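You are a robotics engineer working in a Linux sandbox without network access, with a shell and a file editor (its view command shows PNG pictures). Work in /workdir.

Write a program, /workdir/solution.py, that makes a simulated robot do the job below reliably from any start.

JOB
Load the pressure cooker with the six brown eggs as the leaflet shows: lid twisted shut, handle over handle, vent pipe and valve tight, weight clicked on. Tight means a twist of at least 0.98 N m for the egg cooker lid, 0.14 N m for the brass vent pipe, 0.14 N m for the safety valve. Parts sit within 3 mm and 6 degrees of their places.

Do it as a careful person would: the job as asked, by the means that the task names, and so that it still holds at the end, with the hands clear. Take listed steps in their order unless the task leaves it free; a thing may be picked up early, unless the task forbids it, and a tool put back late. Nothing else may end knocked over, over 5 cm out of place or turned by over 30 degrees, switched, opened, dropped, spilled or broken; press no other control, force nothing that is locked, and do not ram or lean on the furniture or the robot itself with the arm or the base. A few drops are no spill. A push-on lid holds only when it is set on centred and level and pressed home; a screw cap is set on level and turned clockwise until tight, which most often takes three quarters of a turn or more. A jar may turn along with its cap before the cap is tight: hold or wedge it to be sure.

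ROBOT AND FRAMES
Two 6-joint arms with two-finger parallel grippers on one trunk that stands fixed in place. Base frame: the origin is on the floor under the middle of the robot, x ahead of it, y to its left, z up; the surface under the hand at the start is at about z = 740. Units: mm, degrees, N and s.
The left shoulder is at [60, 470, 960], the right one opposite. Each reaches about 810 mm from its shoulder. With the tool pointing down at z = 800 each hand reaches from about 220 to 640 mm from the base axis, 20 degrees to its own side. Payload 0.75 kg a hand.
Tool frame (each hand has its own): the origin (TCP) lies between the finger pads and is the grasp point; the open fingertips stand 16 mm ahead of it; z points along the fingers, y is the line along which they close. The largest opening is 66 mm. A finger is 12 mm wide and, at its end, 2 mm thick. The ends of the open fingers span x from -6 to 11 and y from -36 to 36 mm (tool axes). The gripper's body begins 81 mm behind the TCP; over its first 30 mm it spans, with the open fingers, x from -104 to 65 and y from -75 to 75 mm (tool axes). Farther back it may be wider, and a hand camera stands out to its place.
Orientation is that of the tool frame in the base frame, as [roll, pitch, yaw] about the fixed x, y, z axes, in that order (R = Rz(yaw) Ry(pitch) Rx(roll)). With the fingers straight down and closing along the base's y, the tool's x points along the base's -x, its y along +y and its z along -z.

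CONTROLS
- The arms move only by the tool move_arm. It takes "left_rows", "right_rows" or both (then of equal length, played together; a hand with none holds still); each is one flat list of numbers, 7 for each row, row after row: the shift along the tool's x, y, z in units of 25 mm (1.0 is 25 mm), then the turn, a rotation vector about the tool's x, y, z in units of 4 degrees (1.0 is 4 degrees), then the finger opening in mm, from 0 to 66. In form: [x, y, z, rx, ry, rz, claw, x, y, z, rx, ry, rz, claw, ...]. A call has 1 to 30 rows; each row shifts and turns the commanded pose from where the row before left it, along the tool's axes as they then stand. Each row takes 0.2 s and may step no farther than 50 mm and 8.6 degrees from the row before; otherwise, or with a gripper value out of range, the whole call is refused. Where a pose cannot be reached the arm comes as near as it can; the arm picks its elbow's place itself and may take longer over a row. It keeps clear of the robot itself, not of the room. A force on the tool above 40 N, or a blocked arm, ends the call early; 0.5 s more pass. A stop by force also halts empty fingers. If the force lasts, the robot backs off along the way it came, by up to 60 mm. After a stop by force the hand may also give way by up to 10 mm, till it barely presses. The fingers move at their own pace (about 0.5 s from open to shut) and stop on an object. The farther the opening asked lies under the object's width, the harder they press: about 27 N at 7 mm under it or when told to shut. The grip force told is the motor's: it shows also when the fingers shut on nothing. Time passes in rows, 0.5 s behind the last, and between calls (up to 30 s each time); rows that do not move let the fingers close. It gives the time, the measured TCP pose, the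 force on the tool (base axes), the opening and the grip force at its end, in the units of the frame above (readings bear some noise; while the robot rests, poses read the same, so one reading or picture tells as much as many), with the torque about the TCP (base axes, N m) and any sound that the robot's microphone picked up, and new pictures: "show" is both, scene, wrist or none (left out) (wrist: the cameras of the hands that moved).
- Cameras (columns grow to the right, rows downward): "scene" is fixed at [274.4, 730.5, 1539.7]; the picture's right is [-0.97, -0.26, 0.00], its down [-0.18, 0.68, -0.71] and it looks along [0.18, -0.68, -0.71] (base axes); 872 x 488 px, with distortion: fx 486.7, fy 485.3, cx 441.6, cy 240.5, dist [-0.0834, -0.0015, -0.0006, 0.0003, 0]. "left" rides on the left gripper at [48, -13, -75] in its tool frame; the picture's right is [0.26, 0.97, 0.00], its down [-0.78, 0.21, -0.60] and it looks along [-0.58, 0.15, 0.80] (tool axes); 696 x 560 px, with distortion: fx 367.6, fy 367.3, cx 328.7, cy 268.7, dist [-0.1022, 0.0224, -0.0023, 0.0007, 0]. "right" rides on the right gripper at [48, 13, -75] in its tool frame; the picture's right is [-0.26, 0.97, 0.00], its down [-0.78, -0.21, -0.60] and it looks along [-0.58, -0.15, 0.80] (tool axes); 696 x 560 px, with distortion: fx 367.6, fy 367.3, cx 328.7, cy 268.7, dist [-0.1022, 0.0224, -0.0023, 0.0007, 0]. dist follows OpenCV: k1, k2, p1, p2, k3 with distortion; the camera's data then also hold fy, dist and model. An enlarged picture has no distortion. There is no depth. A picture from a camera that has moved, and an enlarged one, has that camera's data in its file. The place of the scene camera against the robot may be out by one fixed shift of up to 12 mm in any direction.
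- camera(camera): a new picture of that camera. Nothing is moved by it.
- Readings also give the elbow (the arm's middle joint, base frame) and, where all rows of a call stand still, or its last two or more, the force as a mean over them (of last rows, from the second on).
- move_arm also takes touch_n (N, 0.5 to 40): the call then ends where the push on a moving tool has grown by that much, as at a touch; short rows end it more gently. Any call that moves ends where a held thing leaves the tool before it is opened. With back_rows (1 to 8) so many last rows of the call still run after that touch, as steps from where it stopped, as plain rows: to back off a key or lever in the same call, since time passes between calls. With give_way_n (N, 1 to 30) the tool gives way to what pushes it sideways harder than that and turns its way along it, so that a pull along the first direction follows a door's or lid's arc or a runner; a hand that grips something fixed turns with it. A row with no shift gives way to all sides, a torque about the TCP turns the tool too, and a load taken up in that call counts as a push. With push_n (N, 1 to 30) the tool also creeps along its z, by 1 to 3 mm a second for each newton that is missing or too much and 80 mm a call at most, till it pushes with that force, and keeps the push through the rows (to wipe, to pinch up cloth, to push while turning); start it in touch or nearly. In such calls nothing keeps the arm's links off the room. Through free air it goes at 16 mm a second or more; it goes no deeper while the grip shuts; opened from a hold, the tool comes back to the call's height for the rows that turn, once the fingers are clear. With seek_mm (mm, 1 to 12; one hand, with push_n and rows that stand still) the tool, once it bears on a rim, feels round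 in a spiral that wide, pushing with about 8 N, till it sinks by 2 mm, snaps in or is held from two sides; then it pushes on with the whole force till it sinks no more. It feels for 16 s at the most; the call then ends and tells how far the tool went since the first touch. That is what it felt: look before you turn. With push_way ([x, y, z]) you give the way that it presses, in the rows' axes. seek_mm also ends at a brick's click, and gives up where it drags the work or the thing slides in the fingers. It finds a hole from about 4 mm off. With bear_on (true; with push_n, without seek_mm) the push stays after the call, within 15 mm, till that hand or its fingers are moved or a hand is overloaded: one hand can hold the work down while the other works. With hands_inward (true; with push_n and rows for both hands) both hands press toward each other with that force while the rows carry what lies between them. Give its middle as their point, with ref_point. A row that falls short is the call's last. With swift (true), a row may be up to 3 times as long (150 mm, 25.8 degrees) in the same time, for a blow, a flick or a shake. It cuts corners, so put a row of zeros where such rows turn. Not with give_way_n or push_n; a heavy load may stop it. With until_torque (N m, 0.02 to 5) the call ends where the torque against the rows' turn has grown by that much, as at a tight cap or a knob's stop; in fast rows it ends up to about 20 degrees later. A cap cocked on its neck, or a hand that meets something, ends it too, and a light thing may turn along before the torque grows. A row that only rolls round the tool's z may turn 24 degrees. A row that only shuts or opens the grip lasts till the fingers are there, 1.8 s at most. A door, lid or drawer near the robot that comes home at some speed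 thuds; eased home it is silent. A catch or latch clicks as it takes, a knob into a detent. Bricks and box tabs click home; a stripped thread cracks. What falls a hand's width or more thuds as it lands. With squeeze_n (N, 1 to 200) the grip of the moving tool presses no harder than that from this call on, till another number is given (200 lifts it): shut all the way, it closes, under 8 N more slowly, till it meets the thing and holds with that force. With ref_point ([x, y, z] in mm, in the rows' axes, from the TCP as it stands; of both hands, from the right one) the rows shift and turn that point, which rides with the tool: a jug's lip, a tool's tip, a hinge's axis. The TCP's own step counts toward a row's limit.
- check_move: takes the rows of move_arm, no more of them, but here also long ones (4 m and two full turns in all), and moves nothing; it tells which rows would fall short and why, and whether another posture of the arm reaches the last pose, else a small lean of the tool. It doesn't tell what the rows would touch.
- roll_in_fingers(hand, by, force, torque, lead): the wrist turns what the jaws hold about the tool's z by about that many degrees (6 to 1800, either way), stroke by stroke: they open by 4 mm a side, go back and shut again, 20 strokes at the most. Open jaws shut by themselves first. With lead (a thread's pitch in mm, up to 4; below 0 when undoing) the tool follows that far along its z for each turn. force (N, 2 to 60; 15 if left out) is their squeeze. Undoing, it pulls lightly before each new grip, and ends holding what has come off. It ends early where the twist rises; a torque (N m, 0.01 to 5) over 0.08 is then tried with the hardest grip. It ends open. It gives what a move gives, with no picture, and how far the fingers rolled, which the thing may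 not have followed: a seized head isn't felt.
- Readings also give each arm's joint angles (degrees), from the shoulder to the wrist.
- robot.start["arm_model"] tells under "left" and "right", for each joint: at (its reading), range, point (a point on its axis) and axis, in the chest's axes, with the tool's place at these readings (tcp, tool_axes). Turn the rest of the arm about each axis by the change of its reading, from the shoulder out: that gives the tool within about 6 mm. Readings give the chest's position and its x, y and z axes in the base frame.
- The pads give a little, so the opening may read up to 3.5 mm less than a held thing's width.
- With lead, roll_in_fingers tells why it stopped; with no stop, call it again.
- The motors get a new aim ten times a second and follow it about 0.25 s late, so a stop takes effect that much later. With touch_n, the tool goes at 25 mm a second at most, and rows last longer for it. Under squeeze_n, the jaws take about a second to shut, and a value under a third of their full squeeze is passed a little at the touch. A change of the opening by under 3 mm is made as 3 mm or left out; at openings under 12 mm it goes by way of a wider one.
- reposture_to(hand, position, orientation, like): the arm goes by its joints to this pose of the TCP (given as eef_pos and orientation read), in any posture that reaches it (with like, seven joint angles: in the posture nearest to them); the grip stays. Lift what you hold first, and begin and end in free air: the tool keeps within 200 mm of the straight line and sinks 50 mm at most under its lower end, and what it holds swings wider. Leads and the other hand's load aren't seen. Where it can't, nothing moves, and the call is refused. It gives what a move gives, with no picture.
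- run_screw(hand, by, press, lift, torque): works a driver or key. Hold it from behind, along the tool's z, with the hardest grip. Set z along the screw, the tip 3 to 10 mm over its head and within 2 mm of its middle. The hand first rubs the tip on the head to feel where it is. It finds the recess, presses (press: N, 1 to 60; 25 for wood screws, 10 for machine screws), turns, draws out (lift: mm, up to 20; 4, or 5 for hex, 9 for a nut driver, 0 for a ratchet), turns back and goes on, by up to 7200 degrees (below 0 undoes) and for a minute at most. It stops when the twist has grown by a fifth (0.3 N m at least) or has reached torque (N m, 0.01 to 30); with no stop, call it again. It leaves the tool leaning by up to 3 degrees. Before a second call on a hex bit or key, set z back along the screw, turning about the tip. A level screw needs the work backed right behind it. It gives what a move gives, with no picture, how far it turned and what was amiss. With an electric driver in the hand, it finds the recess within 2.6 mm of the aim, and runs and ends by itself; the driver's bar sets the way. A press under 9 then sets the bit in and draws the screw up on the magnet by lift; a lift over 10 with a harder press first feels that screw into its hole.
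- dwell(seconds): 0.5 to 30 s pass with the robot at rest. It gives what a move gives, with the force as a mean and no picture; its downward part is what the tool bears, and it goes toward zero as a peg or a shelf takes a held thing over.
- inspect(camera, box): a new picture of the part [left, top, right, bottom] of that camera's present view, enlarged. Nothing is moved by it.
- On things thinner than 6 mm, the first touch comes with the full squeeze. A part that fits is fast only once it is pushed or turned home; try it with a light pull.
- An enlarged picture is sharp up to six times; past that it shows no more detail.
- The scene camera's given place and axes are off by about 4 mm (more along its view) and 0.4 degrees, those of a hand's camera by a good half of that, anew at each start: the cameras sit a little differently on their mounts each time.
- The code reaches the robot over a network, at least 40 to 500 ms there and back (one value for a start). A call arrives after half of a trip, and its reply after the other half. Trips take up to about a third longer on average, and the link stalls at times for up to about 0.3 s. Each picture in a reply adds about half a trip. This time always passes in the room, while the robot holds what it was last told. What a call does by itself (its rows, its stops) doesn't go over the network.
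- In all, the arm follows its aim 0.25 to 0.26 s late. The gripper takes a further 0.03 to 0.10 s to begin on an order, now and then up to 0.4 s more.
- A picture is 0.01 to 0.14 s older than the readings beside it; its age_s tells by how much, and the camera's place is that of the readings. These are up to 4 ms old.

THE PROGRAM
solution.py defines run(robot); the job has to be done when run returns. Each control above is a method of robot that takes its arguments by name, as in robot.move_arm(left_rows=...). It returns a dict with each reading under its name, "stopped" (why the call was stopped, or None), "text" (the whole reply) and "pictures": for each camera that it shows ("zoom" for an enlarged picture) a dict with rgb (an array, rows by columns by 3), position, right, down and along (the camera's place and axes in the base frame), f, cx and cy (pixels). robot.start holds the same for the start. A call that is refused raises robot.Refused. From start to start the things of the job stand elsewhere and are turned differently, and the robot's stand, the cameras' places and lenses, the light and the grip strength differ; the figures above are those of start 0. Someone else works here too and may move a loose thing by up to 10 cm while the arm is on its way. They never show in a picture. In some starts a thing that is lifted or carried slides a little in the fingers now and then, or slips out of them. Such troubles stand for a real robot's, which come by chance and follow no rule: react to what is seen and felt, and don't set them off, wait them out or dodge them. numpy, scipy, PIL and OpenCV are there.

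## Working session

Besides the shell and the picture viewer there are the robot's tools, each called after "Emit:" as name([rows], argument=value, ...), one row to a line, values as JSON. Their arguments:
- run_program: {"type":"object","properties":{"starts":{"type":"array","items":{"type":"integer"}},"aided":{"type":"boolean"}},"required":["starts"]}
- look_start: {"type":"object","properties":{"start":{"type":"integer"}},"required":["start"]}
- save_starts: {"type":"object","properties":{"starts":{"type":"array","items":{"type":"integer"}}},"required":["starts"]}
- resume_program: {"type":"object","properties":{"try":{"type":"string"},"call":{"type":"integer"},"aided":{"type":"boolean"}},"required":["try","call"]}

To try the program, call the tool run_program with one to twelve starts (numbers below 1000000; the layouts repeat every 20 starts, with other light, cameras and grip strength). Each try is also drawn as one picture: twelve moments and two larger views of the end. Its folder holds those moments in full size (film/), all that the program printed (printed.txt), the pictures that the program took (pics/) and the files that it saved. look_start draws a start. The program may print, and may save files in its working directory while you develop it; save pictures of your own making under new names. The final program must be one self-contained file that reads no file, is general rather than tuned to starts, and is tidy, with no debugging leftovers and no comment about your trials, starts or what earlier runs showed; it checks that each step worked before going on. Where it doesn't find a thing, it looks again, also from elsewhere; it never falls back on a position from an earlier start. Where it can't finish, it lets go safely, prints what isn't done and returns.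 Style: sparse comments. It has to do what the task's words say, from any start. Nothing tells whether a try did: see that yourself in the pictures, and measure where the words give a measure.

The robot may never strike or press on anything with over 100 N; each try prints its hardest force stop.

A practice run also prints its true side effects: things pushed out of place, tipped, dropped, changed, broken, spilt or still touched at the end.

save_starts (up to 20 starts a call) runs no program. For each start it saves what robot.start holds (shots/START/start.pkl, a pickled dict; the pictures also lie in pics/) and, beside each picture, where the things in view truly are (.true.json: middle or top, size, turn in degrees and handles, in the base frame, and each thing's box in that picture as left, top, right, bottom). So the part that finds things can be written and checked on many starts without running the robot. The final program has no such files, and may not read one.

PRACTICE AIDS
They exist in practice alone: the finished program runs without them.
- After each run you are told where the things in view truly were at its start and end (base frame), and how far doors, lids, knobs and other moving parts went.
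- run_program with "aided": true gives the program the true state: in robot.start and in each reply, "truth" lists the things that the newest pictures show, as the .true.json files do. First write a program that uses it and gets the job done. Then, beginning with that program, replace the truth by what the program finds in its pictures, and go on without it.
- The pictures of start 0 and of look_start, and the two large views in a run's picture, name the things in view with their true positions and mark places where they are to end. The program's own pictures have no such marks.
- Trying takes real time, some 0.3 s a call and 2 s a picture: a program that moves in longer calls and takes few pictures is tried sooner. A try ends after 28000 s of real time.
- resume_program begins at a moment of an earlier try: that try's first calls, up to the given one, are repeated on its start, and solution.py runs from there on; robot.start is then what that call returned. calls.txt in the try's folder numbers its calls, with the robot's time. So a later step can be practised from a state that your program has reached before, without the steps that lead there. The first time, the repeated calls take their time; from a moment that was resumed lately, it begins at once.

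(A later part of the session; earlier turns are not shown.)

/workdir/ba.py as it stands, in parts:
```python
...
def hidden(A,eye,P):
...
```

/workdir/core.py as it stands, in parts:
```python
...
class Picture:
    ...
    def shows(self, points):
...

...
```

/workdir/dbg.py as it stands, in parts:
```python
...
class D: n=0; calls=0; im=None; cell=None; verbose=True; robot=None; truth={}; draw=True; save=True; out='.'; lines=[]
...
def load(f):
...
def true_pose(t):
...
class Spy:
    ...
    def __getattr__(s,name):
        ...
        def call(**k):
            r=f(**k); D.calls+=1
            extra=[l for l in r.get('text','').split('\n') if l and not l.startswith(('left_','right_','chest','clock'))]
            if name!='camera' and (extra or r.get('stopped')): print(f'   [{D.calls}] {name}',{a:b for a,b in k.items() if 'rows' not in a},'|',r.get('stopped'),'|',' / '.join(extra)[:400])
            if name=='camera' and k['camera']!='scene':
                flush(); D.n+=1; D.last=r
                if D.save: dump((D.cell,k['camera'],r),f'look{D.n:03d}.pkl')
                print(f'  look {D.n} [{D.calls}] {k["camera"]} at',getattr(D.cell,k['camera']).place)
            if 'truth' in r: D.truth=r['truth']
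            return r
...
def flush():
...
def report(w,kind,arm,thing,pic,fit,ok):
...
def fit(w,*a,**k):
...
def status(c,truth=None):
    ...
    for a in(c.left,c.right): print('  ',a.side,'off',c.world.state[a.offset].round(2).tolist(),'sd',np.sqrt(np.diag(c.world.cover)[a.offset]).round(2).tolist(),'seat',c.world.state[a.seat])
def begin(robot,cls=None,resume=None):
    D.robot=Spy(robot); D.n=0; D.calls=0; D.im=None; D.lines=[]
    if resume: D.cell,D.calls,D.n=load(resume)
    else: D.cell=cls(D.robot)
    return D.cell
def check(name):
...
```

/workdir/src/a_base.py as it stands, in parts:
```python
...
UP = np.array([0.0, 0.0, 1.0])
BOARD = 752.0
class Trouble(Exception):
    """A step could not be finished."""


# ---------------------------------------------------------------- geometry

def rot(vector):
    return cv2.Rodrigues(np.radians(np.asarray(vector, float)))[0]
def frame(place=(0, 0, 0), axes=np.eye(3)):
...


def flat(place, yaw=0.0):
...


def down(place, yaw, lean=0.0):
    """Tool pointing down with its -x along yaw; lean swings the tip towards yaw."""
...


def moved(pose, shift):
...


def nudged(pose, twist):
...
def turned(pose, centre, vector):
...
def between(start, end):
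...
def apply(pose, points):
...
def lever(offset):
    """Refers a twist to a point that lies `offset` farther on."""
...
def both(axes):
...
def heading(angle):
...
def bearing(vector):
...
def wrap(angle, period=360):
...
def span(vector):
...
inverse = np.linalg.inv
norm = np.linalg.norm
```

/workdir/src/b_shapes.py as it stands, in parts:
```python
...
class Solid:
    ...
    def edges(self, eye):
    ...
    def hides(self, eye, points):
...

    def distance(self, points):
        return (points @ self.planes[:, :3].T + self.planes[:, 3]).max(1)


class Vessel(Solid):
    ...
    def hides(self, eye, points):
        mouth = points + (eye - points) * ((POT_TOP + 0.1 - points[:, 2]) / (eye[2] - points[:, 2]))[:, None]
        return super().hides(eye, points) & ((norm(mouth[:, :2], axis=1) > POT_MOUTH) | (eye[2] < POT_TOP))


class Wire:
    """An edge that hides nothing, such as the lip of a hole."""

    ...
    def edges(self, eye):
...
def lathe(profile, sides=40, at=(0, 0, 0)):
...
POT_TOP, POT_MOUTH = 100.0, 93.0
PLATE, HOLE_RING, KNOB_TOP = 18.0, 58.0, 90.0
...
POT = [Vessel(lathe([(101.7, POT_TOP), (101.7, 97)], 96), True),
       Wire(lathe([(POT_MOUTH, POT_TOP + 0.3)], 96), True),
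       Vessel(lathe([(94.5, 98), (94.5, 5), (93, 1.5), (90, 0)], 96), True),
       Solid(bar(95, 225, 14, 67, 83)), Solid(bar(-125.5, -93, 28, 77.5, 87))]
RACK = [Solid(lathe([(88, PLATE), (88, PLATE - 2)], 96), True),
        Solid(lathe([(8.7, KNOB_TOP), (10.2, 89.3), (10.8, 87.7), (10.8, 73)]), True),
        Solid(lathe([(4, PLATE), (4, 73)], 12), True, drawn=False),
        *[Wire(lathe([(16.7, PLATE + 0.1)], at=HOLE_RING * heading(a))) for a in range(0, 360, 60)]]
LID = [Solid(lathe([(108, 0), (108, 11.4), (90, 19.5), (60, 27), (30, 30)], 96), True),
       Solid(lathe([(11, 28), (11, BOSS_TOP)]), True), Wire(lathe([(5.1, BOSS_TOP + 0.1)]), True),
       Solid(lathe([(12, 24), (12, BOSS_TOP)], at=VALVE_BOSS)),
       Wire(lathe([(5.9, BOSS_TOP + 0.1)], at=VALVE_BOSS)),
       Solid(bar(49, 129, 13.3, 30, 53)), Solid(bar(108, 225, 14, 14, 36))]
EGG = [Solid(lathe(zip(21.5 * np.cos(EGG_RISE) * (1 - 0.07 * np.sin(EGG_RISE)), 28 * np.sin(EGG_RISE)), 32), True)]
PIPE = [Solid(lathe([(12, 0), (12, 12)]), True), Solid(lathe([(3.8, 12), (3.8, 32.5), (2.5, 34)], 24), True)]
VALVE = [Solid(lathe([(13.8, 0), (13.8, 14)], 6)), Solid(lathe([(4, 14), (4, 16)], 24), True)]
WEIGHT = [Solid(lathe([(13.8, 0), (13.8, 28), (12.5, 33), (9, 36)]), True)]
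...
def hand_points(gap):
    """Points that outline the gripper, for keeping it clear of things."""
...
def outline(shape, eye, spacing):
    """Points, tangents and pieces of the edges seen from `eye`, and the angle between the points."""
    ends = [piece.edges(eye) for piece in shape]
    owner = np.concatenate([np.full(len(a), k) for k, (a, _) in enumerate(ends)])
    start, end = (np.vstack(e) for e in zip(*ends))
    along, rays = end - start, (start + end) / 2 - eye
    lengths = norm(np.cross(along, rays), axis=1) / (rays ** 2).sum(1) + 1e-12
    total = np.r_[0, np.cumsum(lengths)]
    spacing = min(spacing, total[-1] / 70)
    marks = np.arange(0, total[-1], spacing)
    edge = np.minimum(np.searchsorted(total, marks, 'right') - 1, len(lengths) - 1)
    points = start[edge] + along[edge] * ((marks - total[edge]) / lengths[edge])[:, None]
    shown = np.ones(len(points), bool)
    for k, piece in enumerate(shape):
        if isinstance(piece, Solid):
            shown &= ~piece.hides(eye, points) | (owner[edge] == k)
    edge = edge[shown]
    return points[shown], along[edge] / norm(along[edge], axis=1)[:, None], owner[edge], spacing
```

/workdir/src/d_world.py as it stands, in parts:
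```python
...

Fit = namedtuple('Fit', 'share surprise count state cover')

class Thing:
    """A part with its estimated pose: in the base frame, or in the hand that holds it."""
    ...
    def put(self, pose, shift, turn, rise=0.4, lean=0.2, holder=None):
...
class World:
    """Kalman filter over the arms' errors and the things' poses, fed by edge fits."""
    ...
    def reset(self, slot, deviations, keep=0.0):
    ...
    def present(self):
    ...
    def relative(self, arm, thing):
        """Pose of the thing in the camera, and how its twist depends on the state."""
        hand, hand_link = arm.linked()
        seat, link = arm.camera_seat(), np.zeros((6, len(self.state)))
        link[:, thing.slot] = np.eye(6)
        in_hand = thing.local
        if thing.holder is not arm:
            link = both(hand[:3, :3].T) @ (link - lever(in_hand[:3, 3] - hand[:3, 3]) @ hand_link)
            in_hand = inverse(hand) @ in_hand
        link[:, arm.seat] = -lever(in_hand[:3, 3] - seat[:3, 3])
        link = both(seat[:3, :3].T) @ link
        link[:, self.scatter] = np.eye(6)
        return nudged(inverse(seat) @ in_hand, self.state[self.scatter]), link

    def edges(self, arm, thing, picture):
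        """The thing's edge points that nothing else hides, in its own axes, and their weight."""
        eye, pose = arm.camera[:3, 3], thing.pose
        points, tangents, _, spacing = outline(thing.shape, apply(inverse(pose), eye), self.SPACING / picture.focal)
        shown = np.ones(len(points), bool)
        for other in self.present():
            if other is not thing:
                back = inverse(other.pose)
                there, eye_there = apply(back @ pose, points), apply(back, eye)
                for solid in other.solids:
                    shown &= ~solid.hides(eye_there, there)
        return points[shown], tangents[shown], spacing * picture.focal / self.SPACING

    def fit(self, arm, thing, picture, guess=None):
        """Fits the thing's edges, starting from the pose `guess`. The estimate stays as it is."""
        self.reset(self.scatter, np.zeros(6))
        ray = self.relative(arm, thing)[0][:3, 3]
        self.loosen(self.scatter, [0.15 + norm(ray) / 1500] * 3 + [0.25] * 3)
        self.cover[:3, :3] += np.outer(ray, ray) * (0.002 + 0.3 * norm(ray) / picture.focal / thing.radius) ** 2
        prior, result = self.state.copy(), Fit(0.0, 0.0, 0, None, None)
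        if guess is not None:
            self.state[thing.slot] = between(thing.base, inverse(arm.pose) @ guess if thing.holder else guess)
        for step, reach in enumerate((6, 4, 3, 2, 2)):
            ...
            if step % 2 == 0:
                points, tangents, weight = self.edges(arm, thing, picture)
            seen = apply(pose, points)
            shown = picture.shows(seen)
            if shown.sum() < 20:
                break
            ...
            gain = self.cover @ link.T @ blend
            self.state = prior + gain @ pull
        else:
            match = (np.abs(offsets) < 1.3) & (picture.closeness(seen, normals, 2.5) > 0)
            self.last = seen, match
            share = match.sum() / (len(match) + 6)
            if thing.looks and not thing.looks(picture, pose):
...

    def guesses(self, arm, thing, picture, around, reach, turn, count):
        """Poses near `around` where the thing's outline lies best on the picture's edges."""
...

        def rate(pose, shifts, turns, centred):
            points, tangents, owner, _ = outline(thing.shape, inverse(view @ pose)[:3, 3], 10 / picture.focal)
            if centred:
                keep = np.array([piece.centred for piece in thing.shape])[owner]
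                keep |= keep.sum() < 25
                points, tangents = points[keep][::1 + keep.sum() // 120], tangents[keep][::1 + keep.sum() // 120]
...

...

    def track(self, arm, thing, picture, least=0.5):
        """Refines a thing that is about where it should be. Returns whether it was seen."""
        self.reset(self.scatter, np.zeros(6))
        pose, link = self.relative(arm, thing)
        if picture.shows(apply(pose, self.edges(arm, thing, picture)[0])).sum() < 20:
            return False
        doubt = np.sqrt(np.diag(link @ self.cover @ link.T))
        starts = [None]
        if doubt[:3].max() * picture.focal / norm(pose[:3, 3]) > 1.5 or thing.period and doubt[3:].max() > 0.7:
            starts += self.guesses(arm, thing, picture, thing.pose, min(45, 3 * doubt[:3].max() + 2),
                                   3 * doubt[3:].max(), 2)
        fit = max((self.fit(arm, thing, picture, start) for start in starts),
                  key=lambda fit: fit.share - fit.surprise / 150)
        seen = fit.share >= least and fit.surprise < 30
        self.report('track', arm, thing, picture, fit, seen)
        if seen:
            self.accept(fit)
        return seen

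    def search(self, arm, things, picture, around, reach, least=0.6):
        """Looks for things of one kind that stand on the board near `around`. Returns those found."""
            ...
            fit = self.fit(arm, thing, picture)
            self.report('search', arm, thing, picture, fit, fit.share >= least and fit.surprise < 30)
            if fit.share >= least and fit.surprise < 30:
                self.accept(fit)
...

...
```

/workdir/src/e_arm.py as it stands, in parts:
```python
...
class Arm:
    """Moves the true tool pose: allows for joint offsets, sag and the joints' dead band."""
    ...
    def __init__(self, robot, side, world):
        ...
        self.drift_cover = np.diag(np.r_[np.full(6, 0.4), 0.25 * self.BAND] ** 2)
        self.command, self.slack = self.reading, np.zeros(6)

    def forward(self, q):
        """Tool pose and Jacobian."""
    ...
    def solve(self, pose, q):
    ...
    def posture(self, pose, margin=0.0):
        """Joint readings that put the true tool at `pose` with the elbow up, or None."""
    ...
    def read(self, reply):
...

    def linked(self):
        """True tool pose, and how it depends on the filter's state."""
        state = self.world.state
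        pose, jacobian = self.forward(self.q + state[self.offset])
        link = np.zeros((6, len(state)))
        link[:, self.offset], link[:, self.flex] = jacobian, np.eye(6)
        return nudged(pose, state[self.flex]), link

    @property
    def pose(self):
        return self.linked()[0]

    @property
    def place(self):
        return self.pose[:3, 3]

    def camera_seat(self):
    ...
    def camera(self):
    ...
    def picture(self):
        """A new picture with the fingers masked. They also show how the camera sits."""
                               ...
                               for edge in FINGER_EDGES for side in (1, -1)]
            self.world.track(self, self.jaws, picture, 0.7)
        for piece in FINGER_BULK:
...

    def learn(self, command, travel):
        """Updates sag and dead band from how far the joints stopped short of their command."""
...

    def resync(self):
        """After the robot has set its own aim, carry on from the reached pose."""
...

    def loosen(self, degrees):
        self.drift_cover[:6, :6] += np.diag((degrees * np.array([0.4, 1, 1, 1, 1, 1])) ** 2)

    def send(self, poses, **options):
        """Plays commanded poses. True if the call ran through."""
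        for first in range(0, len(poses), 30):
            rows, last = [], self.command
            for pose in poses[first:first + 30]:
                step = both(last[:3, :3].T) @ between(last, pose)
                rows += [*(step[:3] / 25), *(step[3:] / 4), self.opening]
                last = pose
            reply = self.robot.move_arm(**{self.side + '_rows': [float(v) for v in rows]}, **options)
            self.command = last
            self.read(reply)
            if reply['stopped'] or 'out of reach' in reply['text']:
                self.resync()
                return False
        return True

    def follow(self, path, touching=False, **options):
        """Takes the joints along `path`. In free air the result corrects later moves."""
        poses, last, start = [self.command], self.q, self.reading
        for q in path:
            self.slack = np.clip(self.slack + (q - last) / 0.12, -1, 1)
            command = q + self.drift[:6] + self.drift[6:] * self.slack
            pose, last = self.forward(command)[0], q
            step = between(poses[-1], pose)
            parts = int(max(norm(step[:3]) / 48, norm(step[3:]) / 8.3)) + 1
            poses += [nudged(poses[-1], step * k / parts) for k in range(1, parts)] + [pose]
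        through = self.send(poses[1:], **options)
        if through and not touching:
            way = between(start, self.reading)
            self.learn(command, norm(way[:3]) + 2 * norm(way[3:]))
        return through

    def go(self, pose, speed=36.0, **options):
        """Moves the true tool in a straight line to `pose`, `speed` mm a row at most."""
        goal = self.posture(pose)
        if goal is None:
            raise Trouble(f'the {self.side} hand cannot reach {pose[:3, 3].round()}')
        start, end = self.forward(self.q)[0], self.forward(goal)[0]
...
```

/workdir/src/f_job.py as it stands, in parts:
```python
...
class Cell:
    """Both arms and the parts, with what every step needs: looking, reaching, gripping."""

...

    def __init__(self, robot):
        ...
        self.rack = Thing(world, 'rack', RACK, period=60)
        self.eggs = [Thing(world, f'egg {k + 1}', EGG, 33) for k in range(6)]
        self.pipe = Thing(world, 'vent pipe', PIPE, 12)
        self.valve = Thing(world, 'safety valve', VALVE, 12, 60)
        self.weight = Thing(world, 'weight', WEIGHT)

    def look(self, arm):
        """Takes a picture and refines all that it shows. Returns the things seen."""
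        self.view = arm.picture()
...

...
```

View /workdir/pics/m.png

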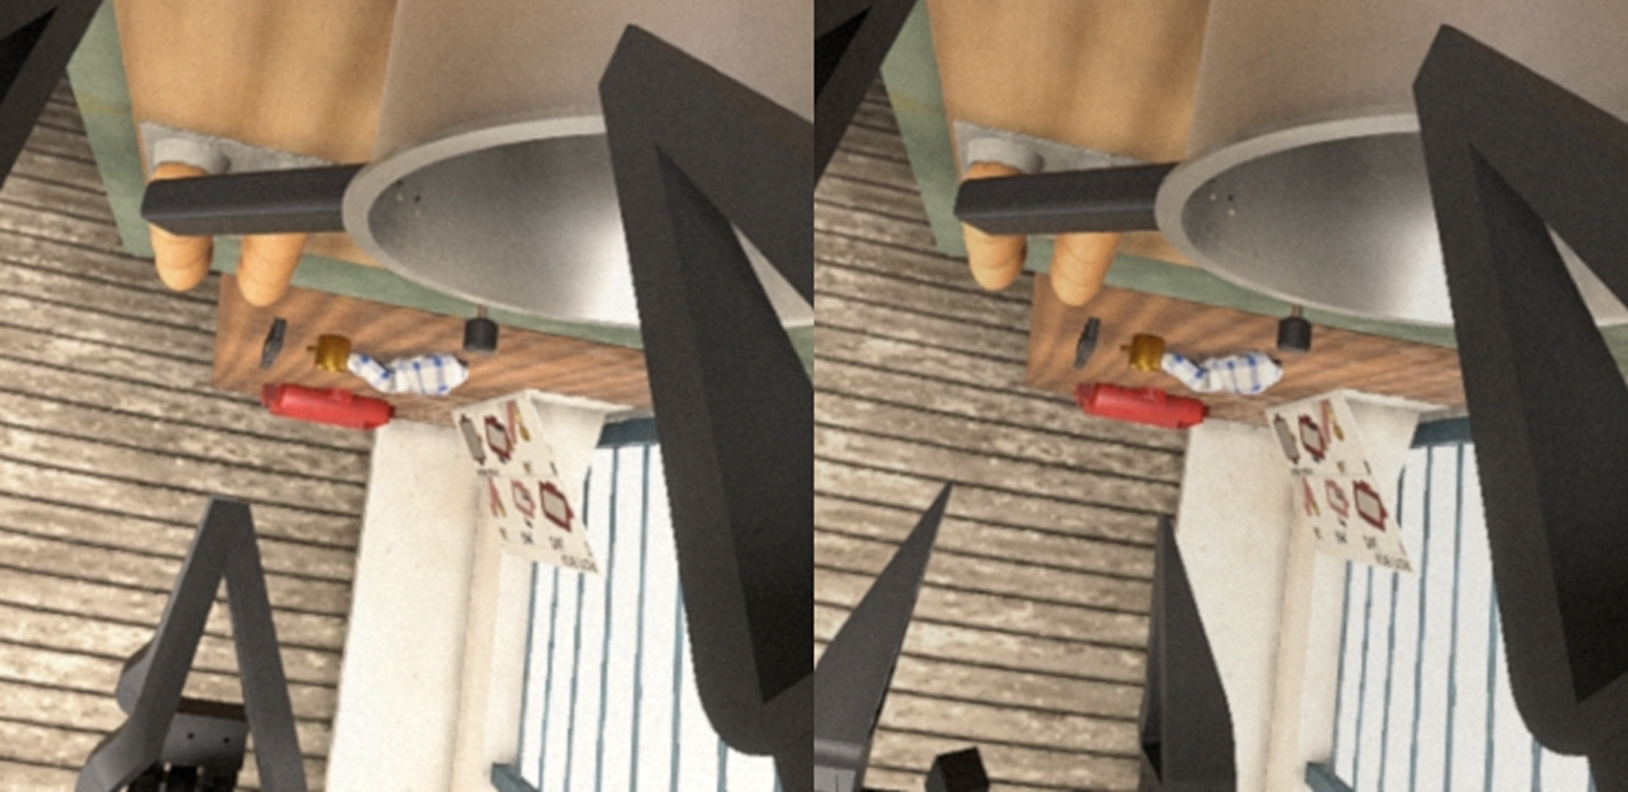

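```bash
cd /workdir && python3 - <<'EOF'
s=open('src/d_world.py').read()
s=s.replace("Fit = namedtuple('Fit', 'share surprise count state cover')","Fit = namedtuple('Fit', 'share surprise count whole state cover')")
s=s.replace("Fit(0.0, 0.0, 0, None, None)","Fit(0.0, 0.0, 0, 0.0, None, None)")
a=s.index("        hand, hand_link = arm.linked()\n        seat, link"); b=s.index("        link[:, arm.seat] = -lever")
s=s[:a]+'''        (hand, hand_link), (pose, link), seat = arm.linked(), thing.linked(), arm.camera_seat()
        link = both(hand[:3, :3].T) @ (link - lever(pose[:3, 3] - hand[:3, 3]) @ hand_link)
        in_hand = inverse(hand) @ pose
'''+s[b:]
s=s.replace('''    def distance(self, points):
        points = apply''','''    def linked(self):
        """The pose, and how it depends on the filter's state."""
        link = np.zeros((6, len(self.world.state)))
        link[:, self.slot] = np.eye(6)
        if not self.holder:
            return self.local, link
        hand, hand_link = self.holder.linked()
        pose = hand @ self.local
        return pose, both(hand[:3, :3]) @ link + lever(pose[:3, 3] - hand[:3, 3]) @ hand_link

    def heights(self):
        heights = apply(self.pose, np.vstack([solid.points for solid in self.solids]))[:, 2]
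        return heights.min(), heights.max()

    def distance(self, points):
        points = apply''')
s=s.replace('''        """The thing's edge points that nothing else hides, in its own axes, and their weight."""''','''        """The thing's edge points in its own axes: tangents, which of them show, which tell its yaw, weight."""''')
s=s.replace("points, tangents, _, spacing = outline(thing.shape, apply(inverse(pose), eye)","points, tangents, centred, spacing = outline(thing.shape, apply(inverse(pose), eye)")
s=s.replace("return points[shown], tangents[shown], spacing * picture.focal / self.SPACING","return points, tangents, shown, ~centred, spacing * picture.focal / self.SPACING")
s=s.replace("between(thing.base, inverse(arm.pose) @ guess if thing.holder else guess)","between(thing.base, inverse(thing.holder.pose) @ guess if thing.holder else guess)")
s=s.replace("points, tangents, weight = self.edges(arm, thing, picture)","points, tangents, free, telling, weight = self.edges(arm, thing, picture)")
s=s.replace("            shown = picture.shows(seen)\n","            shown = free & picture.shows(seen)\n")
a=s.index("            share = match.sum()"); b=s.index("        self.state = prior\n        return result")
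s=s[:a]+'''            share, whole = match.sum() / (len(match) + 6), shown.mean()
            if thing.period:
                whole = min(whole, shown[telling].mean())
                share = min(share, (match[telling[shown]].sum() + 8) / (telling[shown].sum() + 8) + 0.1)
            if thing.looks and not thing.looks(picture, pose):
                share = 0.0
            result = Fit(share, blend @ pull @ spread @ blend @ pull, len(match), whole, self.state,
                         self.cover - gain @ information @ link @ self.cover)
'''+s[b:]
s=s.replace('''        def rate(pose, shifts, turns, centred):
            points, tangents, owner, _ = outline(thing.shape, inverse(view @ pose)[:3, 3], 10 / picture.focal)
            if centred:
                keep = np.array([piece.centred for piece in thing.shape])[owner]
                keep |= keep.sum() < 25''','''        def rate(pose, shifts, turns, any_yaw):
            points, tangents, keep, _ = outline(thing.shape, inverse(view @ pose)[:3, 3], 10 / picture.focal)
            if any_yaw and thing.period != 60 or any_yaw and thing.radius > 50:
                keep |= keep.sum() < 25''')
s=s.replace("if any_yaw and thing.period != 60 or any_yaw and thing.radius > 50:","if any_yaw and thing.radius > 50:")
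a=s.index("    def track(self"); b=s.index("        fit = max((self.fit")
s=s[:a]+'''    def track(self, arm, thing, picture, least=0.5):
        """Refines a thing that is about where it should be. Returns whether it was seen, None if hidden."""
        self.reset(self.scatter, np.zeros(6))
        pose, link = self.relative(arm, thing)
        if not (pose[2, 3] > 0 and norm(pose[:3, 3]) < 250 + 6 * thing.radius + 100):
            return None
        points, _, free, _, _ = self.edges(arm, thing, picture)
        if (free & picture.shows(apply(pose, points))).sum() < 24:
            return None
        doubt = np.sqrt(np.diag(link @ self.cover @ link.T))
        shift, turn, starts = doubt[:3].max(), doubt[3:].max(), [None]
        blur = shift * picture.focal / norm(pose[:3, 3])
        if blur > 1.5 or thing.period and turn > 0.7:
            for rise in (-2, -1, 0, 1, 2) if thing.holder and blur > 4 else (0,):
                starts += self.guesses(arm, thing, picture, moved(thing.pose, rise * shift * UP),
                                       min(45, 3 * shift + 2), 3 * turn, 1 if rise else 2)
'''+s[b:]
s=s.replace("250 + 6 * thing.radius + 100","350 + 3 * thing.radius")
s=s.replace('''            self.report('search', arm, thing, picture, fit, fit.share >= least and fit.surprise < 30)
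            if fit.share >= least and fit.surprise < 30:''','''            seen = fit.share >= least and fit.surprise < 30 and fit.whole > 0.5
            self.report('search', arm, thing, picture, fit, seen)
            if seen:''')
open('src/d_world.py','w').write(s)

s=open('src/b_shapes.py').read()
s=s.replace('"""Points, tangents and pieces of the edges seen from `eye`, and the angle between the points."""','"""The edges seen from `eye`: points, tangents, which of them are centred, and the angle between them."""')
s=s.replace("    return points[shown], along[edge] / norm(along[edge], axis=1)[:, None], owner[edge], spacing","    centred = np.array([piece.centred for piece in shape])[owner[edge]]\n    return points[shown], along[edge] / norm(along[edge], axis=1)[:, None], centred, spacing")
s=s.replace('''        return super().hides(eye, points) & ((norm(mouth[:, :2], axis=1) > POT_MOUTH) | (eye[2] < POT_TOP))
''','''        return super().hides(eye, points) & ((norm(mouth[:, :2], axis=1) > POT_MOUTH) | (eye[2] < POT_TOP))

    def distance(self, points):
        return np.maximum(super().distance(points), POT_MOUTH - norm(points[:, :2], axis=1))
''')
open('src/b_shapes.py','w').write(s)

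s=open('src/a_base.py').read()
s=s.replace('''    """A step could not be finished."""
''','''    """A step could not be finished."""


class Mishap(Trouble):
    """Something went wrong that another attempt may put right."""
''')
open('src/a_base.py','w').write(s)

s=open('src/e_arm.py').read()
s=s.replace("self.world.track(self, self.jaws, picture, 0.7)","self.world.track(self, self.jaws, picture, 0.8)")
s=s.replace("        self.command, self.slack = self.reading, np.zeros(6)\n\n    def forward","        self.command, self.slack, self.synced = self.reading, np.zeros(6), True\n\n    def forward")
a=s.index("    def resync(self")
s=s[:a]+'''    def loosen(self, degrees):
        self.drift_cover[:6, :6] += np.diag((degrees * np.array([0.2, 1, 1, 0.7, 0.7, 0.2])) ** 2)

    def aim(self, q):
        return q + self.drift[:6] + self.drift[6:] * self.slack

    def resync(self):
        """The robot has set its own aim: the next free move tells where that lies."""
        self.command, self.slack, self.synced = self.reading, np.zeros(6), False

    def send(self, poses, **options):
        """Plays commanded poses. True if the call ran through."""
        for first in range(0, len(poses), 30):
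            rows, last = [], self.command
            for pose in poses[first:first + 30]:
                step = both(last[:3, :3].T) @ between(last, pose)
                rows += [*(step[:3] / 25), *(step[3:] / 4), self.opening]
                last = pose
            reply = self.robot.move_arm(**{self.side + '_rows': [float(v) for v in rows]}, **options)
            self.command = last
            self.read(reply)
            stopped = reply['stopped'] or 'out of reach' in reply['text']
            if stopped:
                self.resync()
            if self.load and self.gap < self.held_gap - 5:
                raise Mishap(f'the {self.load.name} slipped out')
            if stopped:
                return False
        return True

    def follow(self, path, firm=np.inf, **options):
        """Takes the joints along `path`. False if something holds the hand back by over `firm` mm."""
        poses, last, start = [self.command], self.q, self.reading
        for q in path:
            self.slack = np.clip(self.slack + (q - last) / 0.12, -1, 1)
            pose, last = self.forward(self.aim(q))[0], q
            step = between(poses[-1], pose)
            parts = int(max(norm(step[:3]) / 48, norm(step[3:]) / 8.3)) + 1
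            poses += [nudged(poses[-1], step * k / parts) for k in range(1, parts)] + [pose]
        through = self.send(poses[1:], **options)
        if not through and firm == np.inf:
            raise Mishap(f'the {self.side} arm was stopped on its way')
        end = self.forward(last)[0]
        way, self.lag = between(start, end), between(self.reading, end)
        free = through and self.lag[:3] @ way[:3] <= firm * (norm(way[:3]) + 1e-6)
        if free and self.synced:
            self.learn(self.aim(last), norm(way[:3]) + 2 * norm(way[3:]))
        elif free and firm == np.inf:
            self.command, self.synced = self.forward(self.aim(self.q))[0], True
            self.loosen(0.2)
        return free

    def go(self, pose, speed=40.0, **options):
        """Moves the true tool in a straight line to `pose`, `speed` mm a row at most."""
        goal = self.posture(pose)
        if goal is None:
            raise Mishap(f'the {self.side} hand cannot reach {pose[:3, 3].round()}')
        start, end = self.forward(self.q)[0], self.forward(goal)[0]
        via = [self.forward(self.q + (goal - self.q) * t)[0] for t in np.linspace(0, 1, 5)]
        turn = sum(norm(between(a, b)[3:]) for a, b in zip(via, via[1:]))
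        count = int(1.25 * max(norm(end[:3, 3] - start[:3, 3]) / speed, turn / min(7.5, speed / 3))) + 1
        path = []
        for t in np.arange(1, count + 1) / count:
            t -= 0.04 * np.sin(2 * np.pi * t)
            q = self.q + (goal - self.q) * t
            on_line = self.solve(frame(start[:3, 3] * (1 - t) + end[:3, 3] * t, self.forward(q)[0][:3, :3]), q)
            path.append(q if on_line is None else on_line)
        return self.follow(path, **options)

    def near(self, pose):
        """`pose`, drawn towards the shoulder as far as it takes to reach it."""
        for _ in range(20):
            if self.posture(pose, 4) is not None:
                break
            pose = moved(pose, 8 * heading(bearing(self.shoulder - pose[:3, 3])))
        return pose

    def rise(self, height, speed=20.0):
        if height > 0:
            self.go(self.near(moved(self.pose, height * UP)), speed)

    def settle(self, pose, within=1.0, speed=25.0):
        for _ in range(4):
            error = between(self.pose, pose)
            if norm(error[:3]) < within and norm(error[3:]) < within / 2:
                break
            self.go(pose, speed)

    def lower(self, pose, beyond=0.0, step=8.0, firm=2.5):
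        """Comes straight down to `pose`, or `beyond` it, in short steps. False where it meets something."""
        height = self.place[2] - pose[2, 3]
        for up in np.linspace(height, -beyond, int(max(height + beyond, 0) / step) + 2)[1:]:
            if not self.go(moved(pose, up * UP), 5, firm=firm):
                return False
        return True

    def fingers(self, opening, rows=1, **options):
        self.opening = float(opening)
        self.send([self.command] * rows, **options)

    def shut(self, squeeze):
        self.fingers(0, squeeze_n=squeeze)
        for _ in range(4):
            before = self.gap
            self.fingers(0, 2)
            if abs(self.gap - before) < 0.4:
                break
'''
open('src/e_arm.py','w').write(s)
EOF
cat > src/f_cell.py <<'EOF'


# ---------------------------------------------------------------- looking and handling

class Cell:
    """Both arms and the parts, with what every step needs: looking, reaching, gripping."""

    # x, y (towards the arm's own side), z, yaw and lean of the hand; the first four are always taken
    VIEWS = [(330, 290, 1060, 0, 0), (370, 150, 1050, -35, 8), (450, 250, 1020, -75, 10), (440, 230, 1020, 70, -10),
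             (460, 280, 1050, 0, 0), (350, 400, 1030, 0, 0), (350, 160, 1030, 0, 0), (480, 400, 1030, -40, 0),
             (400, 330, 980, 30, -10), (380, 100, 1040, -60, 5)]

    def __init__(self, robot):
        self.robot, self.world = robot, World()
        world = self.world
        self.left, self.right = Arm(robot, 'left', world), Arm(robot, 'right', world)
        self.pot = Thing(world, 'pot', POT, period=360)
        self.lid = Thing(world, 'lid', LID, period=360)
        self.rack = Thing(world, 'rack', RACK, period=60)
        self.eggs = [Thing(world, f'egg {k + 1}', EGG, 33) for k in range(6)]
        self.pipe = Thing(world, 'vent pipe', PIPE, 12)
        self.valve = Thing(world, 'safety valve', VALVE, 12, 60)
        self.weight = Thing(world, 'weight', WEIGHT)
        self.view = None

    def look(self, arm):
        """Takes a picture and refines all that it shows. Returns the things seen."""
        self.view = arm.picture()
        things = sorted(self.world.present(), key=lambda thing: -thing.radius)
        return [thing for thing in things if self.world.track(arm, thing, self.view)]

    def survey(self):
        self.park(self.left)
        for arm, kinds in ((self.right, [[self.rack], [self.pot], self.eggs]),
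                           (self.left, [[self.lid], [self.valve], [self.weight], [self.pipe]])):
            for count, (x, y, z, yaw, lean) in enumerate(self.VIEWS):
                if count >= 4 and all(thing.base is not None for kind in kinds for thing in kind):
                    break
                arm.go(down([x, y * arm.hand, z], yaw * arm.hand, lean))
                self.look(arm)
                for kind in kinds:
                    missing = [thing for thing in kind if thing.base is None]
                    if missing:
                        self.world.search(arm, missing, self.view, arm.place, 400)
            self.park(arm)
        missing = [thing.name for thing in self.world.things if thing.base is None]
        if missing:
            raise Trouble('not found: ' + ', '.join(missing))

    def find(self, arm, thing):
        """Looks at a thing. If it is not where it was, looks around for it and returns False."""
        before = thing.place
        if thing in self.look(arm):
            return norm(thing.place - before) < 12
        if self.world.search(arm, [thing], self.view, before, 135):
            return False
        outward = bearing(before - arm.shoulder)
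        for yaw, back, height in ((0, 50, 1010), (70, 50, 1010), (-70, 50, 1010), (0, 150, 1040), (140, 40, 1000),
                                  (-140, 40, 1000), (0, -40, 1000)):
            place = [*(before - back * heading(outward + yaw))[:2], height]
            self.travel(arm, arm.near(down(place, outward + yaw)))
            if thing in self.look(arm) or self.world.search(arm, [thing], self.view, before, 180):
                return False
        raise Trouble(f'the {thing.name} cannot be found')

    def travel(self, arm, pose, speed=40.0):
        """Goes up, over everything, and down to `pose`."""
        top = max(thing.heights()[1] for thing in self.world.present() if not thing.holder)
        height = top + 15 + (arm.place[2] - arm.load.heights()[0] if arm.load else 22)
        if span(pose[:3, 3] - arm.place) > 12 or norm(between(arm.pose, pose)[3:]) > 8:
            arm.rise(height - arm.place[2], 0.6 * speed)
            if pose[2, 3] < height:
                arm.go(arm.near(moved(pose, (height - pose[2, 3]) * UP)), speed)
        arm.go(pose, speed)

    def park(self, arm):
        if self.world.present():
            arm.rise(980 - arm.place[2])
        arm.go(down([260, 400 * arm.hand, 1060], 0))

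    def watch(self, arm, place):
        """Brings a free hand to where its camera overlooks `place`."""
        yaw = -75 * arm.hand
        self.travel(arm, arm.near(down([*(place - 290 * heading(yaw))[:2], 1020], yaw, 10)))

    def room(self, pose, gap, skip=()):
        """How far the hand at `pose` stays from the things."""
        points = apply(pose, hand_points(gap))
        return min(thing.distance(points).min() for thing in self.world.present()
                   if thing not in skip and not thing.holder)

    def choose(self, arm, thing, grips, gap, lift):
        """The first of the grips (poses relative to the thing) that is in reach and has room."""
        best = None
        for grip in grips:
            pose = self.footing(thing) @ grip
            if arm.posture(pose, 8) is not None and arm.posture(moved(pose, lift * UP), 4) is not None:
                room = self.room(pose, gap, [thing])
                if room > 6:
                    return grip
                best = max(best or (-99, 0), (room, grip), key=lambda item: item[0])
        if not best or best[0] < 0:
            raise Trouble(f'there is no way to take the {thing.name}')
        return best[1]

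    @staticmethod
    def footing(thing):
        return flat(thing.place, thing.yaw if thing.period else 0)

    def grasp(self, arm, thing, grips, width, squeeze, lift=60.0):
        """Closes the hand on a thing, looking at it all the way down."""
        gap = min(66, width + 16)
        for _ in range(5):
            grip = self.choose(arm, thing, grips, gap, lift)
            arm.opening = 66.0
            self.travel(arm, arm.near(moved(self.footing(thing) @ grip, 85 * UP)))
            if not self.find(arm, thing):
                continue
            arm.opening = gap
            clear = thing.heights()[1] + 24 - (self.footing(thing) @ grip)[2, 3]
            arm.go(moved(self.footing(thing) @ grip, clear * UP), 20)
            if not self.find(arm, thing):
                continue
            pose = self.footing(thing) @ grip
            arm.settle(moved(pose, clear * UP))
            if arm.lower(pose):
                arm.shut(squeeze)
                if abs(arm.gap - width) < 4:
                    return
                arm.fingers(gap)
            arm.rise(50)
            self.world.loosen(thing.slot, [4, 4, 0, 0, 0, 4])
        raise Trouble(f'the {thing.name} could not be gripped')

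    def pick(self, arm, thing, grips, width, squeeze, lift, weight=0.1):
        self.grasp(arm, thing, grips, width, squeeze, lift)
        local = inverse(arm.pose) @ thing.pose
        thing.put(local, 1.5, 2, 1.5, 2, arm)
        arm.load, arm.held_gap, arm.unloaded = thing, arm.gap, arm.drift.copy()
        arm.loosen(weight)
        arm.rise(lift, 12)
        if thing not in self.look(arm):
            self.world.loosen(thing.slot, [4, 4, 4, 5, 5, 5])
            if thing not in self.look(arm):
                raise Mishap(f'the {thing.name} does not sit well in the hand')

    def release(self, arm, opening, shift=1.5, turn=2.0, lean=0.3):
        """Opens the hand on a thing that has been set down."""
        thing, arm.load = arm.load, None
        pose = flat(thing.place, thing.yaw)
        arm.fingers(opening, 3)
        thing.put(pose, shift, turn, 1.5, lean)
EOF
rm src/f_job.py; cat > src/g_job.py <<'EOF'


# ---------------------------------------------------------------- the job

class Job(Cell):
    HITCH, PIVOT = 178.0, 30.0
    EGG_LEAN, EGG_SEAT, FLOOR = -6.0, 18.7, 4.0

    def station(self, arm, skip):
        """The free place nearest to the pot where `arm` reaches all over it."""
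        ring = np.vstack([lathe([(95, z)], 36) for z in (BOARD + 5, BOARD + 17, BOARD + 30)])
        others = [thing for thing in self.world.present() if thing not in skip]
        places = [np.array([x, y, 0.0]) for x in self.front + np.arange(55, 160, 5) for y in range(-300, 301, 5)]
        costs = [(span(place - self.pot.place) + 12 * max(0, span(place - arm.shoulder) - 522), place)
                 for place in places]
        for _, place in sorted(costs, key=lambda item: item[0]):
            if min(thing.distance(ring + place).min() for thing in others) > 14:
                return place + BOARD * UP
        raise Trouble('there is no room for the pot')

    def grip_pot(self):
        grips = [down([self.HITCH, 0, 76], 180, lean) for lean in (0, -12, -24, 12)]
        self.grasp(self.right, self.pot, grips, 29, 200, 30)
        self.hitch = inverse(self.right.pose) @ self.pot.pose

    def slide_pot(self, place, yaw=None):
        """Slides the gripped pot like a trailer: along its handle, or about a point just beyond its middle."""
        arm, pot = self.right, self.pot
        riders = [(thing, inverse(pot.pose) @ thing.pose) for thing in self.world.present()
                  if thing is not pot and not thing.holder and span(thing.place - pot.place) < POT_MOUTH]

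        def pivot():
            return pot.place - self.PIVOT * heading(pot.yaw)

        def move(shift, turn):
            start, centre = flat([*pot.place[:2], BOARD], pot.yaw), pivot()
            count = int(max(span(shift) / 10, abs(turn) / 3)) + 1
            path = [arm.posture(moved(turned(start, centre, turn * k / count * UP), shift * k / count)
                                @ inverse(self.hitch)) for k in range(1, count + 1)]
            if any(q is None for q in path):
                raise Mishap('the pot cannot be slid that way')
            arm.follow(path, firm=-np.inf)
            reached = arm.pose @ self.hitch
            pot.put(flat([*reached[:2, 3], BOARD], bearing(reached[:3, 0])), 5, 3, 0.4, 0.4)

        for _ in range(3):
            way = place - self.PIVOT * heading(pot.yaw if yaw is None else yaw) - pivot()
            if span(way) < 18:
                break
            move(np.zeros(3), wrap(bearing(way) - pot.yaw, 180))
            move(heading(pot.yaw) * (way @ heading(pot.yaw)), 0)
        if yaw is not None:
            move(np.zeros(3), wrap(yaw - pot.yaw))
        for thing, local in riders:
            thing.put(pot.pose @ local, 5, 3, 1, 0.5)

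    def leave_pot(self):
        self.right.fingers(56, 2)
        self.right.rise(90)
        yaw = self.pot.yaw - 180
        self.travel(self.right, self.right.near(down([*(self.pot.place - 170 * heading(yaw))[:2], 1020], yaw, 5)))
        self.find(self.right, self.pot)

    def fetch_pot(self):
        """Brings the pot within the right arm's reach."""
        for _ in range(3):
            place = self.station(self.right, [self.pot])
            if span(place - self.pot.place) < 22:
                return
            self.grip_pot()
            self.slide_pot(place)
            self.leave_pot()
        raise Trouble('the pot does not come within reach')

    def load_rack(self):
        arm, rack, pot = self.right, self.rack, self.pot
        outward = bearing(rack.place - arm.shoulder) - rack.yaw
        grips = [down([0, 0, 86], outward + turn, lean) @ frame([-3, 0, 0])
                 for lean in (0, 12, 24) for turn in (0, 30, -30)]
        self.pick(arm, rack, grips, 21, 200, 120, 0.3)
        self.watch(self.left, pot.place)
        self.find(self.left, pot)
        yaw = rack.yaw + wrap(pot.yaw + 30 - rack.yaw, 60) - pot.yaw

        def hand(height):
            return flat(pot.place + height * UP, pot.yaw + yaw) @ inverse(rack.local)

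        self.travel(arm, hand(POT_TOP + 12), 25)
        self.look(arm)
        if not self.find(self.left, pot):
            raise Mishap('the pot was moved')
        arm.settle(hand(POT_TOP + 12))
        arm.lower(hand(60))
        self.look(arm)
        arm.lower(hand(self.FLOOR), 6)
        print('rack at', inverse(pot.pose) @ rack.pose[:, 3])
        self.release(arm, 45)
        arm.rise(90)
        self.park(self.left)
        self.look(arm)

    def hole(self, number):
        first = self.pot.yaw + wrap(self.rack.yaw - self.pot.yaw - 30, 60) + 30
        way = heading(first + 60 * number)
        return self.rack.place + HOLE_RING * way + (PLATE + self.EGG_SEAT) * UP, bearing(-way)

    def load_egg(self, egg, number):
        arm = self.right
        outward = bearing(egg.place - arm.shoulder)
        roll = wrap(self.hole(number)[1] - bearing(self.pot.place - arm.shoulder))
        yaws = sorted(range(0, 360, 15), key=lambda yaw: abs(wrap(yaw - outward) - np.clip(roll, -130, 130)))
        grips = [down([0, 0, -1.5], yaw, self.EGG_LEAN) @ frame([-3, 0, -11.5]) for yaw in yaws]
        self.pick(arm, egg, grips, 42, 8, 45)

        def hand(height):
            place, yaw = self.hole(number)
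            pose = down([0, 0, 0], yaw, self.EGG_LEAN)
            return moved(pose, place + height * UP - apply(pose, egg.local[:3, 3]))

        self.travel(arm, hand(100), 28)
        self.world.loosen(egg.slot, [1, 1, 1, 1, 1, 1])
        self.look(arm)
        arm.go(hand(42), 12)
        self.look(arm)
        arm.settle(hand(38), 0.8)
        arm.lower(hand(0), 4)
        print('egg at', egg.place - self.hole(number)[0])
        self.release(arm, 48, lean=2)
        arm.lower(moved(arm.pose, 8 * UP))
        arm.rise(90, 10)
        self.look(arm)
EOF
python3 - <<'EOF'
s=open('/workdir/dbg.py').read()
s=s.replace("if l and not l.startswith(('left_','right_','chest','clock'))]","if l and not l.startswith(('left_','right_','chest','clock')) and 'joints allow a turn' not in l]")
s=s.replace("def begin(robot,cls=None,resume=None):\n","""_follow=Arm.follow
def follow(a,path,firm=np.inf,**k):
    flush()
    try: return _follow(a,path,firm,**k)
    finally: print(f'   [{D.calls}] {a.side[0]} n{len(path)} at {a.place} lag {getattr(a,"lag",0)} F {a.force} M {a.moment.round(2).tolist()} gap {a.gap}'+('' if firm==np.inf else f' firm {firm}'))
Arm.follow=follow
_fingers=Arm.fingers
def fingers(a,o,*r,**k):
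    flush(); _fingers(a,o,*r,**k); print(f'   [{D.calls}] {a.side[0]} fingers {o} {k} gap {a.gap} force {a.reply[a.side+"_gripper_force"]} at {a.place}')
Arm.fingers=fingers
OUT=sys.stdout
def say(*a): print(*a); print(*a,file=OUT)
def truth(c,names=None):
    r=D.robot.camera(camera='scene'); flush()
    for t in r.get('truth',[]):
        n,p,a=true_pose(t)
        if n and (not names or n in names): print('   TRUTH',n,p,a%360,'tilt',t['tilt'],t['foot_top_z'],{k:v for k,v in t.items() if k not in('name','centre','size','yaw','tilt','foot_top_z','box')})
def main(robot,f,cls,resume=None):
    import contextlib,traceback
    global OUT; OUT=sys.stdout
    with open('log.txt','w') as h, contextlib.redirect_stdout(h):
        t=time.time()
        try: f(begin(robot,cls,resume))
        except Exception: flush(); say(traceback.format_exc()[-700:])
        flush(); say(f'calls {D.calls} looks {D.n} cpu {time.process_time():.0f} wall {time.time()-t:.0f}')
def begin(robot,cls=None,resume=None):
""")
open('/workdir/dbg.py','w').write(s)
s=open('/workdir/src/f_cell.py').read()
s=s.replace("""', '.join(missing))
""","""', '.join(missing))
        self.front = min(thing.place[0] for thing in self.world.present())
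""")
open('/workdir/src/f_cell.py','w').write(s)
EOF
cat > solution.py <<'EOF'
import sys; sys.path.insert(0,'/workdir')
from dbg import *
def job(c):
    c.survey(); check('survey'); status(c)
    c.fetch_pot(); truth(c,['pot']); check('pot')
    c.load_rack(); truth(c,['pot','rack']); check('rack')
    for k,e in enumerate(c.eggs[:2]): c.load_egg(e,k); check(f'egg{k}')
    truth(c); status(c)
def run(robot): main(robot,job,Job)
EOF
python3 build.py; python3 t8.py 4 | tail -22 | cut -c1-400
```

```text
pot 0.9265611171722412
safety valve 0.2065415382385254
vent pipe 0.13933920860290527
weight 0.14312219619750977
     fingers 0.91/2/81; S:lid 0.76/0/99 [553.6 281.3 752. ] 215.2; S:pot 0.62/3/184 [550.1 -15.8 752. ] 219.4; S:safety valve 0.82/0/70 [382.6 311.6 764. ] 0.5; S:vent pipe 0.74/0/67 [382.2 378.  764. ]; S:weight 0.67/0/70 [382.4 244.6 752. ]
look 0.32942676544189453
rack 0.21886539459228516
egg 1 0.23263216018676758
     fingers 0.93/5/77; pot 0.77/1/96 [551.6 -12.3 752. ] 220.2; S:rack 0.94/5/157 [ 574.2 -271.   752.1] 29.7; S:egg 1 0.91/0/70 [ 374.3 -330.5  785. ]; S:egg 2 0.92/0/70 [ 435.9 -330.9  785. ]; S:egg 3 0.89/0/70 [ 436.4 -266.   785. ]; S:egg 4 0.92/0/70 [ 435.4 -395.1  785. ]; S:egg 5 0.91/0/70 [ 373.9 -394.8  785. ]; S:NO egg 6 0.38/0/70 [ 508.1 -379.2  785. ]; S:NO egg 6 0.38/0/39 [ 564.3 -453
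   pot          [548.4 -15.2 752. ] yaw 219.8 tilt 0.1  err [ 3.2  4.6 -0. ] -0.2
   lid          [550.7 276.5 752. ] yaw 215.6 tilt 0.1  err [ 0.8  6.  -0. ] 0.6
   rack         [ 574.  -271.3  752.1] yaw 29.7 tilt 0.1  err [4.  3.7 0.1] -0.3
   egg 1        [ 374.1 -330.7  785. ] yaw 1.9 tilt 0.0  err [ 3.1  4.3 -0. ]
   egg 2        [ 435.7 -331.1  785. ] yaw 359.6 tilt 0.0  err [2.7 3.9 0. ]
   egg 3        [ 436.3 -266.1  785. ] yaw 359.0 tilt 0.0  err [3.3 3.9 0. ]
   egg 4        [ 435.2 -395.3  785. ] yaw 0.6 tilt 0.0  err [ 2.2  4.7 -0. ]
   egg 5        [ 373.9 -394.8  785. ] yaw 359.1 tilt 0.0  err [ 2.9  5.2 -0. ]
   vent pipe    [378.6 377.9 764. ] yaw 357.4 tilt 0.0  err [-1.4  7.9 -0. ]
   safety valve [379.2 311.6 764. ] yaw 0.8 tilt 0.0  err [-0.8  6.6 -0. ] -29.2
   weight       [379.5 244.2 752. ] yaw 0.8 tilt 0.0  err [-0.5  4.2 -0. ]
   left off [0.13, -0.33, -0.3, 0.65, -0.75, 0.59] sd [0.63, 0.61, 0.95, 0.39, 0.6, 1.33] seat [ 1.4 -0.2  2.5  0.1 -0.1 -0.2]
   right off [-0.73, 0.08, -0.09, 0.75, 0.38, 1.58] sd [0.59, 0.7, 0.91, 0.39, 0.55, 1.18] seat [ 3.9  0.2 -2.8  0.1  0.   0. ]
```

```bash
cd /workdir && cat >> t8.py <<'EOF'
e=c.eggs[5]
for p in c.world.guesses(c.right,e,c.view,flat([*c.right.place[:2],785]),400,180,20)[:12]: print(p[:3,3])
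e.put(flat([374,-266,785]),50,20); f=c.world.fit(c.right,e,c.view); print(f[:4])
im=c.view.rgb[:,:,::-1].copy(); im[c.view.apart.min(0)==0]=(0,0,255); cv2.imwrite('pics/m.png',cv2.resize(im[:400,100:700],None,fx=2,fy=2))
EOF
python3 t8.py 4 | tail -13 | cut -c1-400
```

```text
[ 373.7 -330.1  785. ]
[ 435.3 -330.1  785. ]
[ 434.3 -395.9  785. ]
[ 435.3 -266.3  785. ]
[ 374.6 -395.9  785. ]
[ 369.9 -386.3  785. ]
[ 508.4 -379.3  785. ]
[468.7 -13.8 785. ]
[ 505.4 -296.6  785. ]
[ 564.4 -454.6  785. ]
[ 574.7 -330.6  785. ]
[ 507.9 -242.8  785. ]
(np.float64(0.8552631578947368), np.float64(0.05759500902911015), 70, np.float64(1.0))
```

Emit:
run_program(starts=[0], aided=true)

```text
start 0: the program ran to its end; ended at 198 s after 149 calls; force stops 0; side effects: none; picture: runs/020_start0/film.png
truly, at the start (base frame, mm): egg rack middle [570.0, -275.0, 797.0], turned -90.0 degrees; brown egg middle [433.0, -270.0, 785.0], turned -90.0 degrees; brown egg middle [433.0, -335.0, 785.0], turned -90.0 degrees; brown egg middle [433.0, -400.0, 785.0], turned -90.0 degrees; brown egg middle [371.0, -270.0, 785.0], turned -90.0 degrees; brown egg middle [371.0, -335.0, 785.0], turned -90.0 degrees; brown egg middle [371.0, -400.0, 785.0], turned -90.0 degrees; egg cooker lid middle [502.0, 237.0, 779.0], turned -55.0 degrees; brass vent pipe middle [380.0, 370.0, 777.0], turned -90.0 degrees; safety valve middle [380.0, 305.0, 768.0], turned -90.0 degrees; whistle weight middle [380.0, 240.0, 770.0], turned -90.0 degrees; egg cooker pot middle [508.0, -51.0, 802.0], turned -50.0 degrees; cooker parts board middle [500.0, -20.0, 754.0], turned -90.0 degrees
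truly, at the end (base frame, mm): egg rack middle [448.0, -108.0, 801.0], turned -100.0 degrees; brown egg middle [433.0, -270.0, 785.0], turned -90.0 degrees; brown egg middle [438.0, -167.0, 791.0], turned -58.0 degrees; brown egg middle [433.0, -400.0, 785.0], turned -90.0 degrees; brown egg middle [371.0, -270.0, 785.0], turned -90.0 degrees; brown egg middle [494.0, -142.0, 791.0], turned -42.0 degrees; brown egg middle [371.0, -400.0, 785.0], turned -90.0 degrees; egg cooker lid middle [502.0, 237.0, 779.0], turned -55.0 degrees; brass vent pipe middle [380.0, 370.0, 777.0], turned -90.0 degrees; safety valve middle [380.0, 305.0, 768.0], turned -90.0 degrees; whistle weight middle [380.0, 240.0, 770.0], turned -90.0 degrees; egg cooker pot middle [412.0, -144.0, 802.0], turned -44.0 degrees; cooker parts board middle [500.0, -20.0, 754.0], turned -90.0 degrees; cooker leaflet middle [885.0, -13.0, 873.0], turned -95.0 degrees
calls 149 looks 31 cpu 15 wall 197
```

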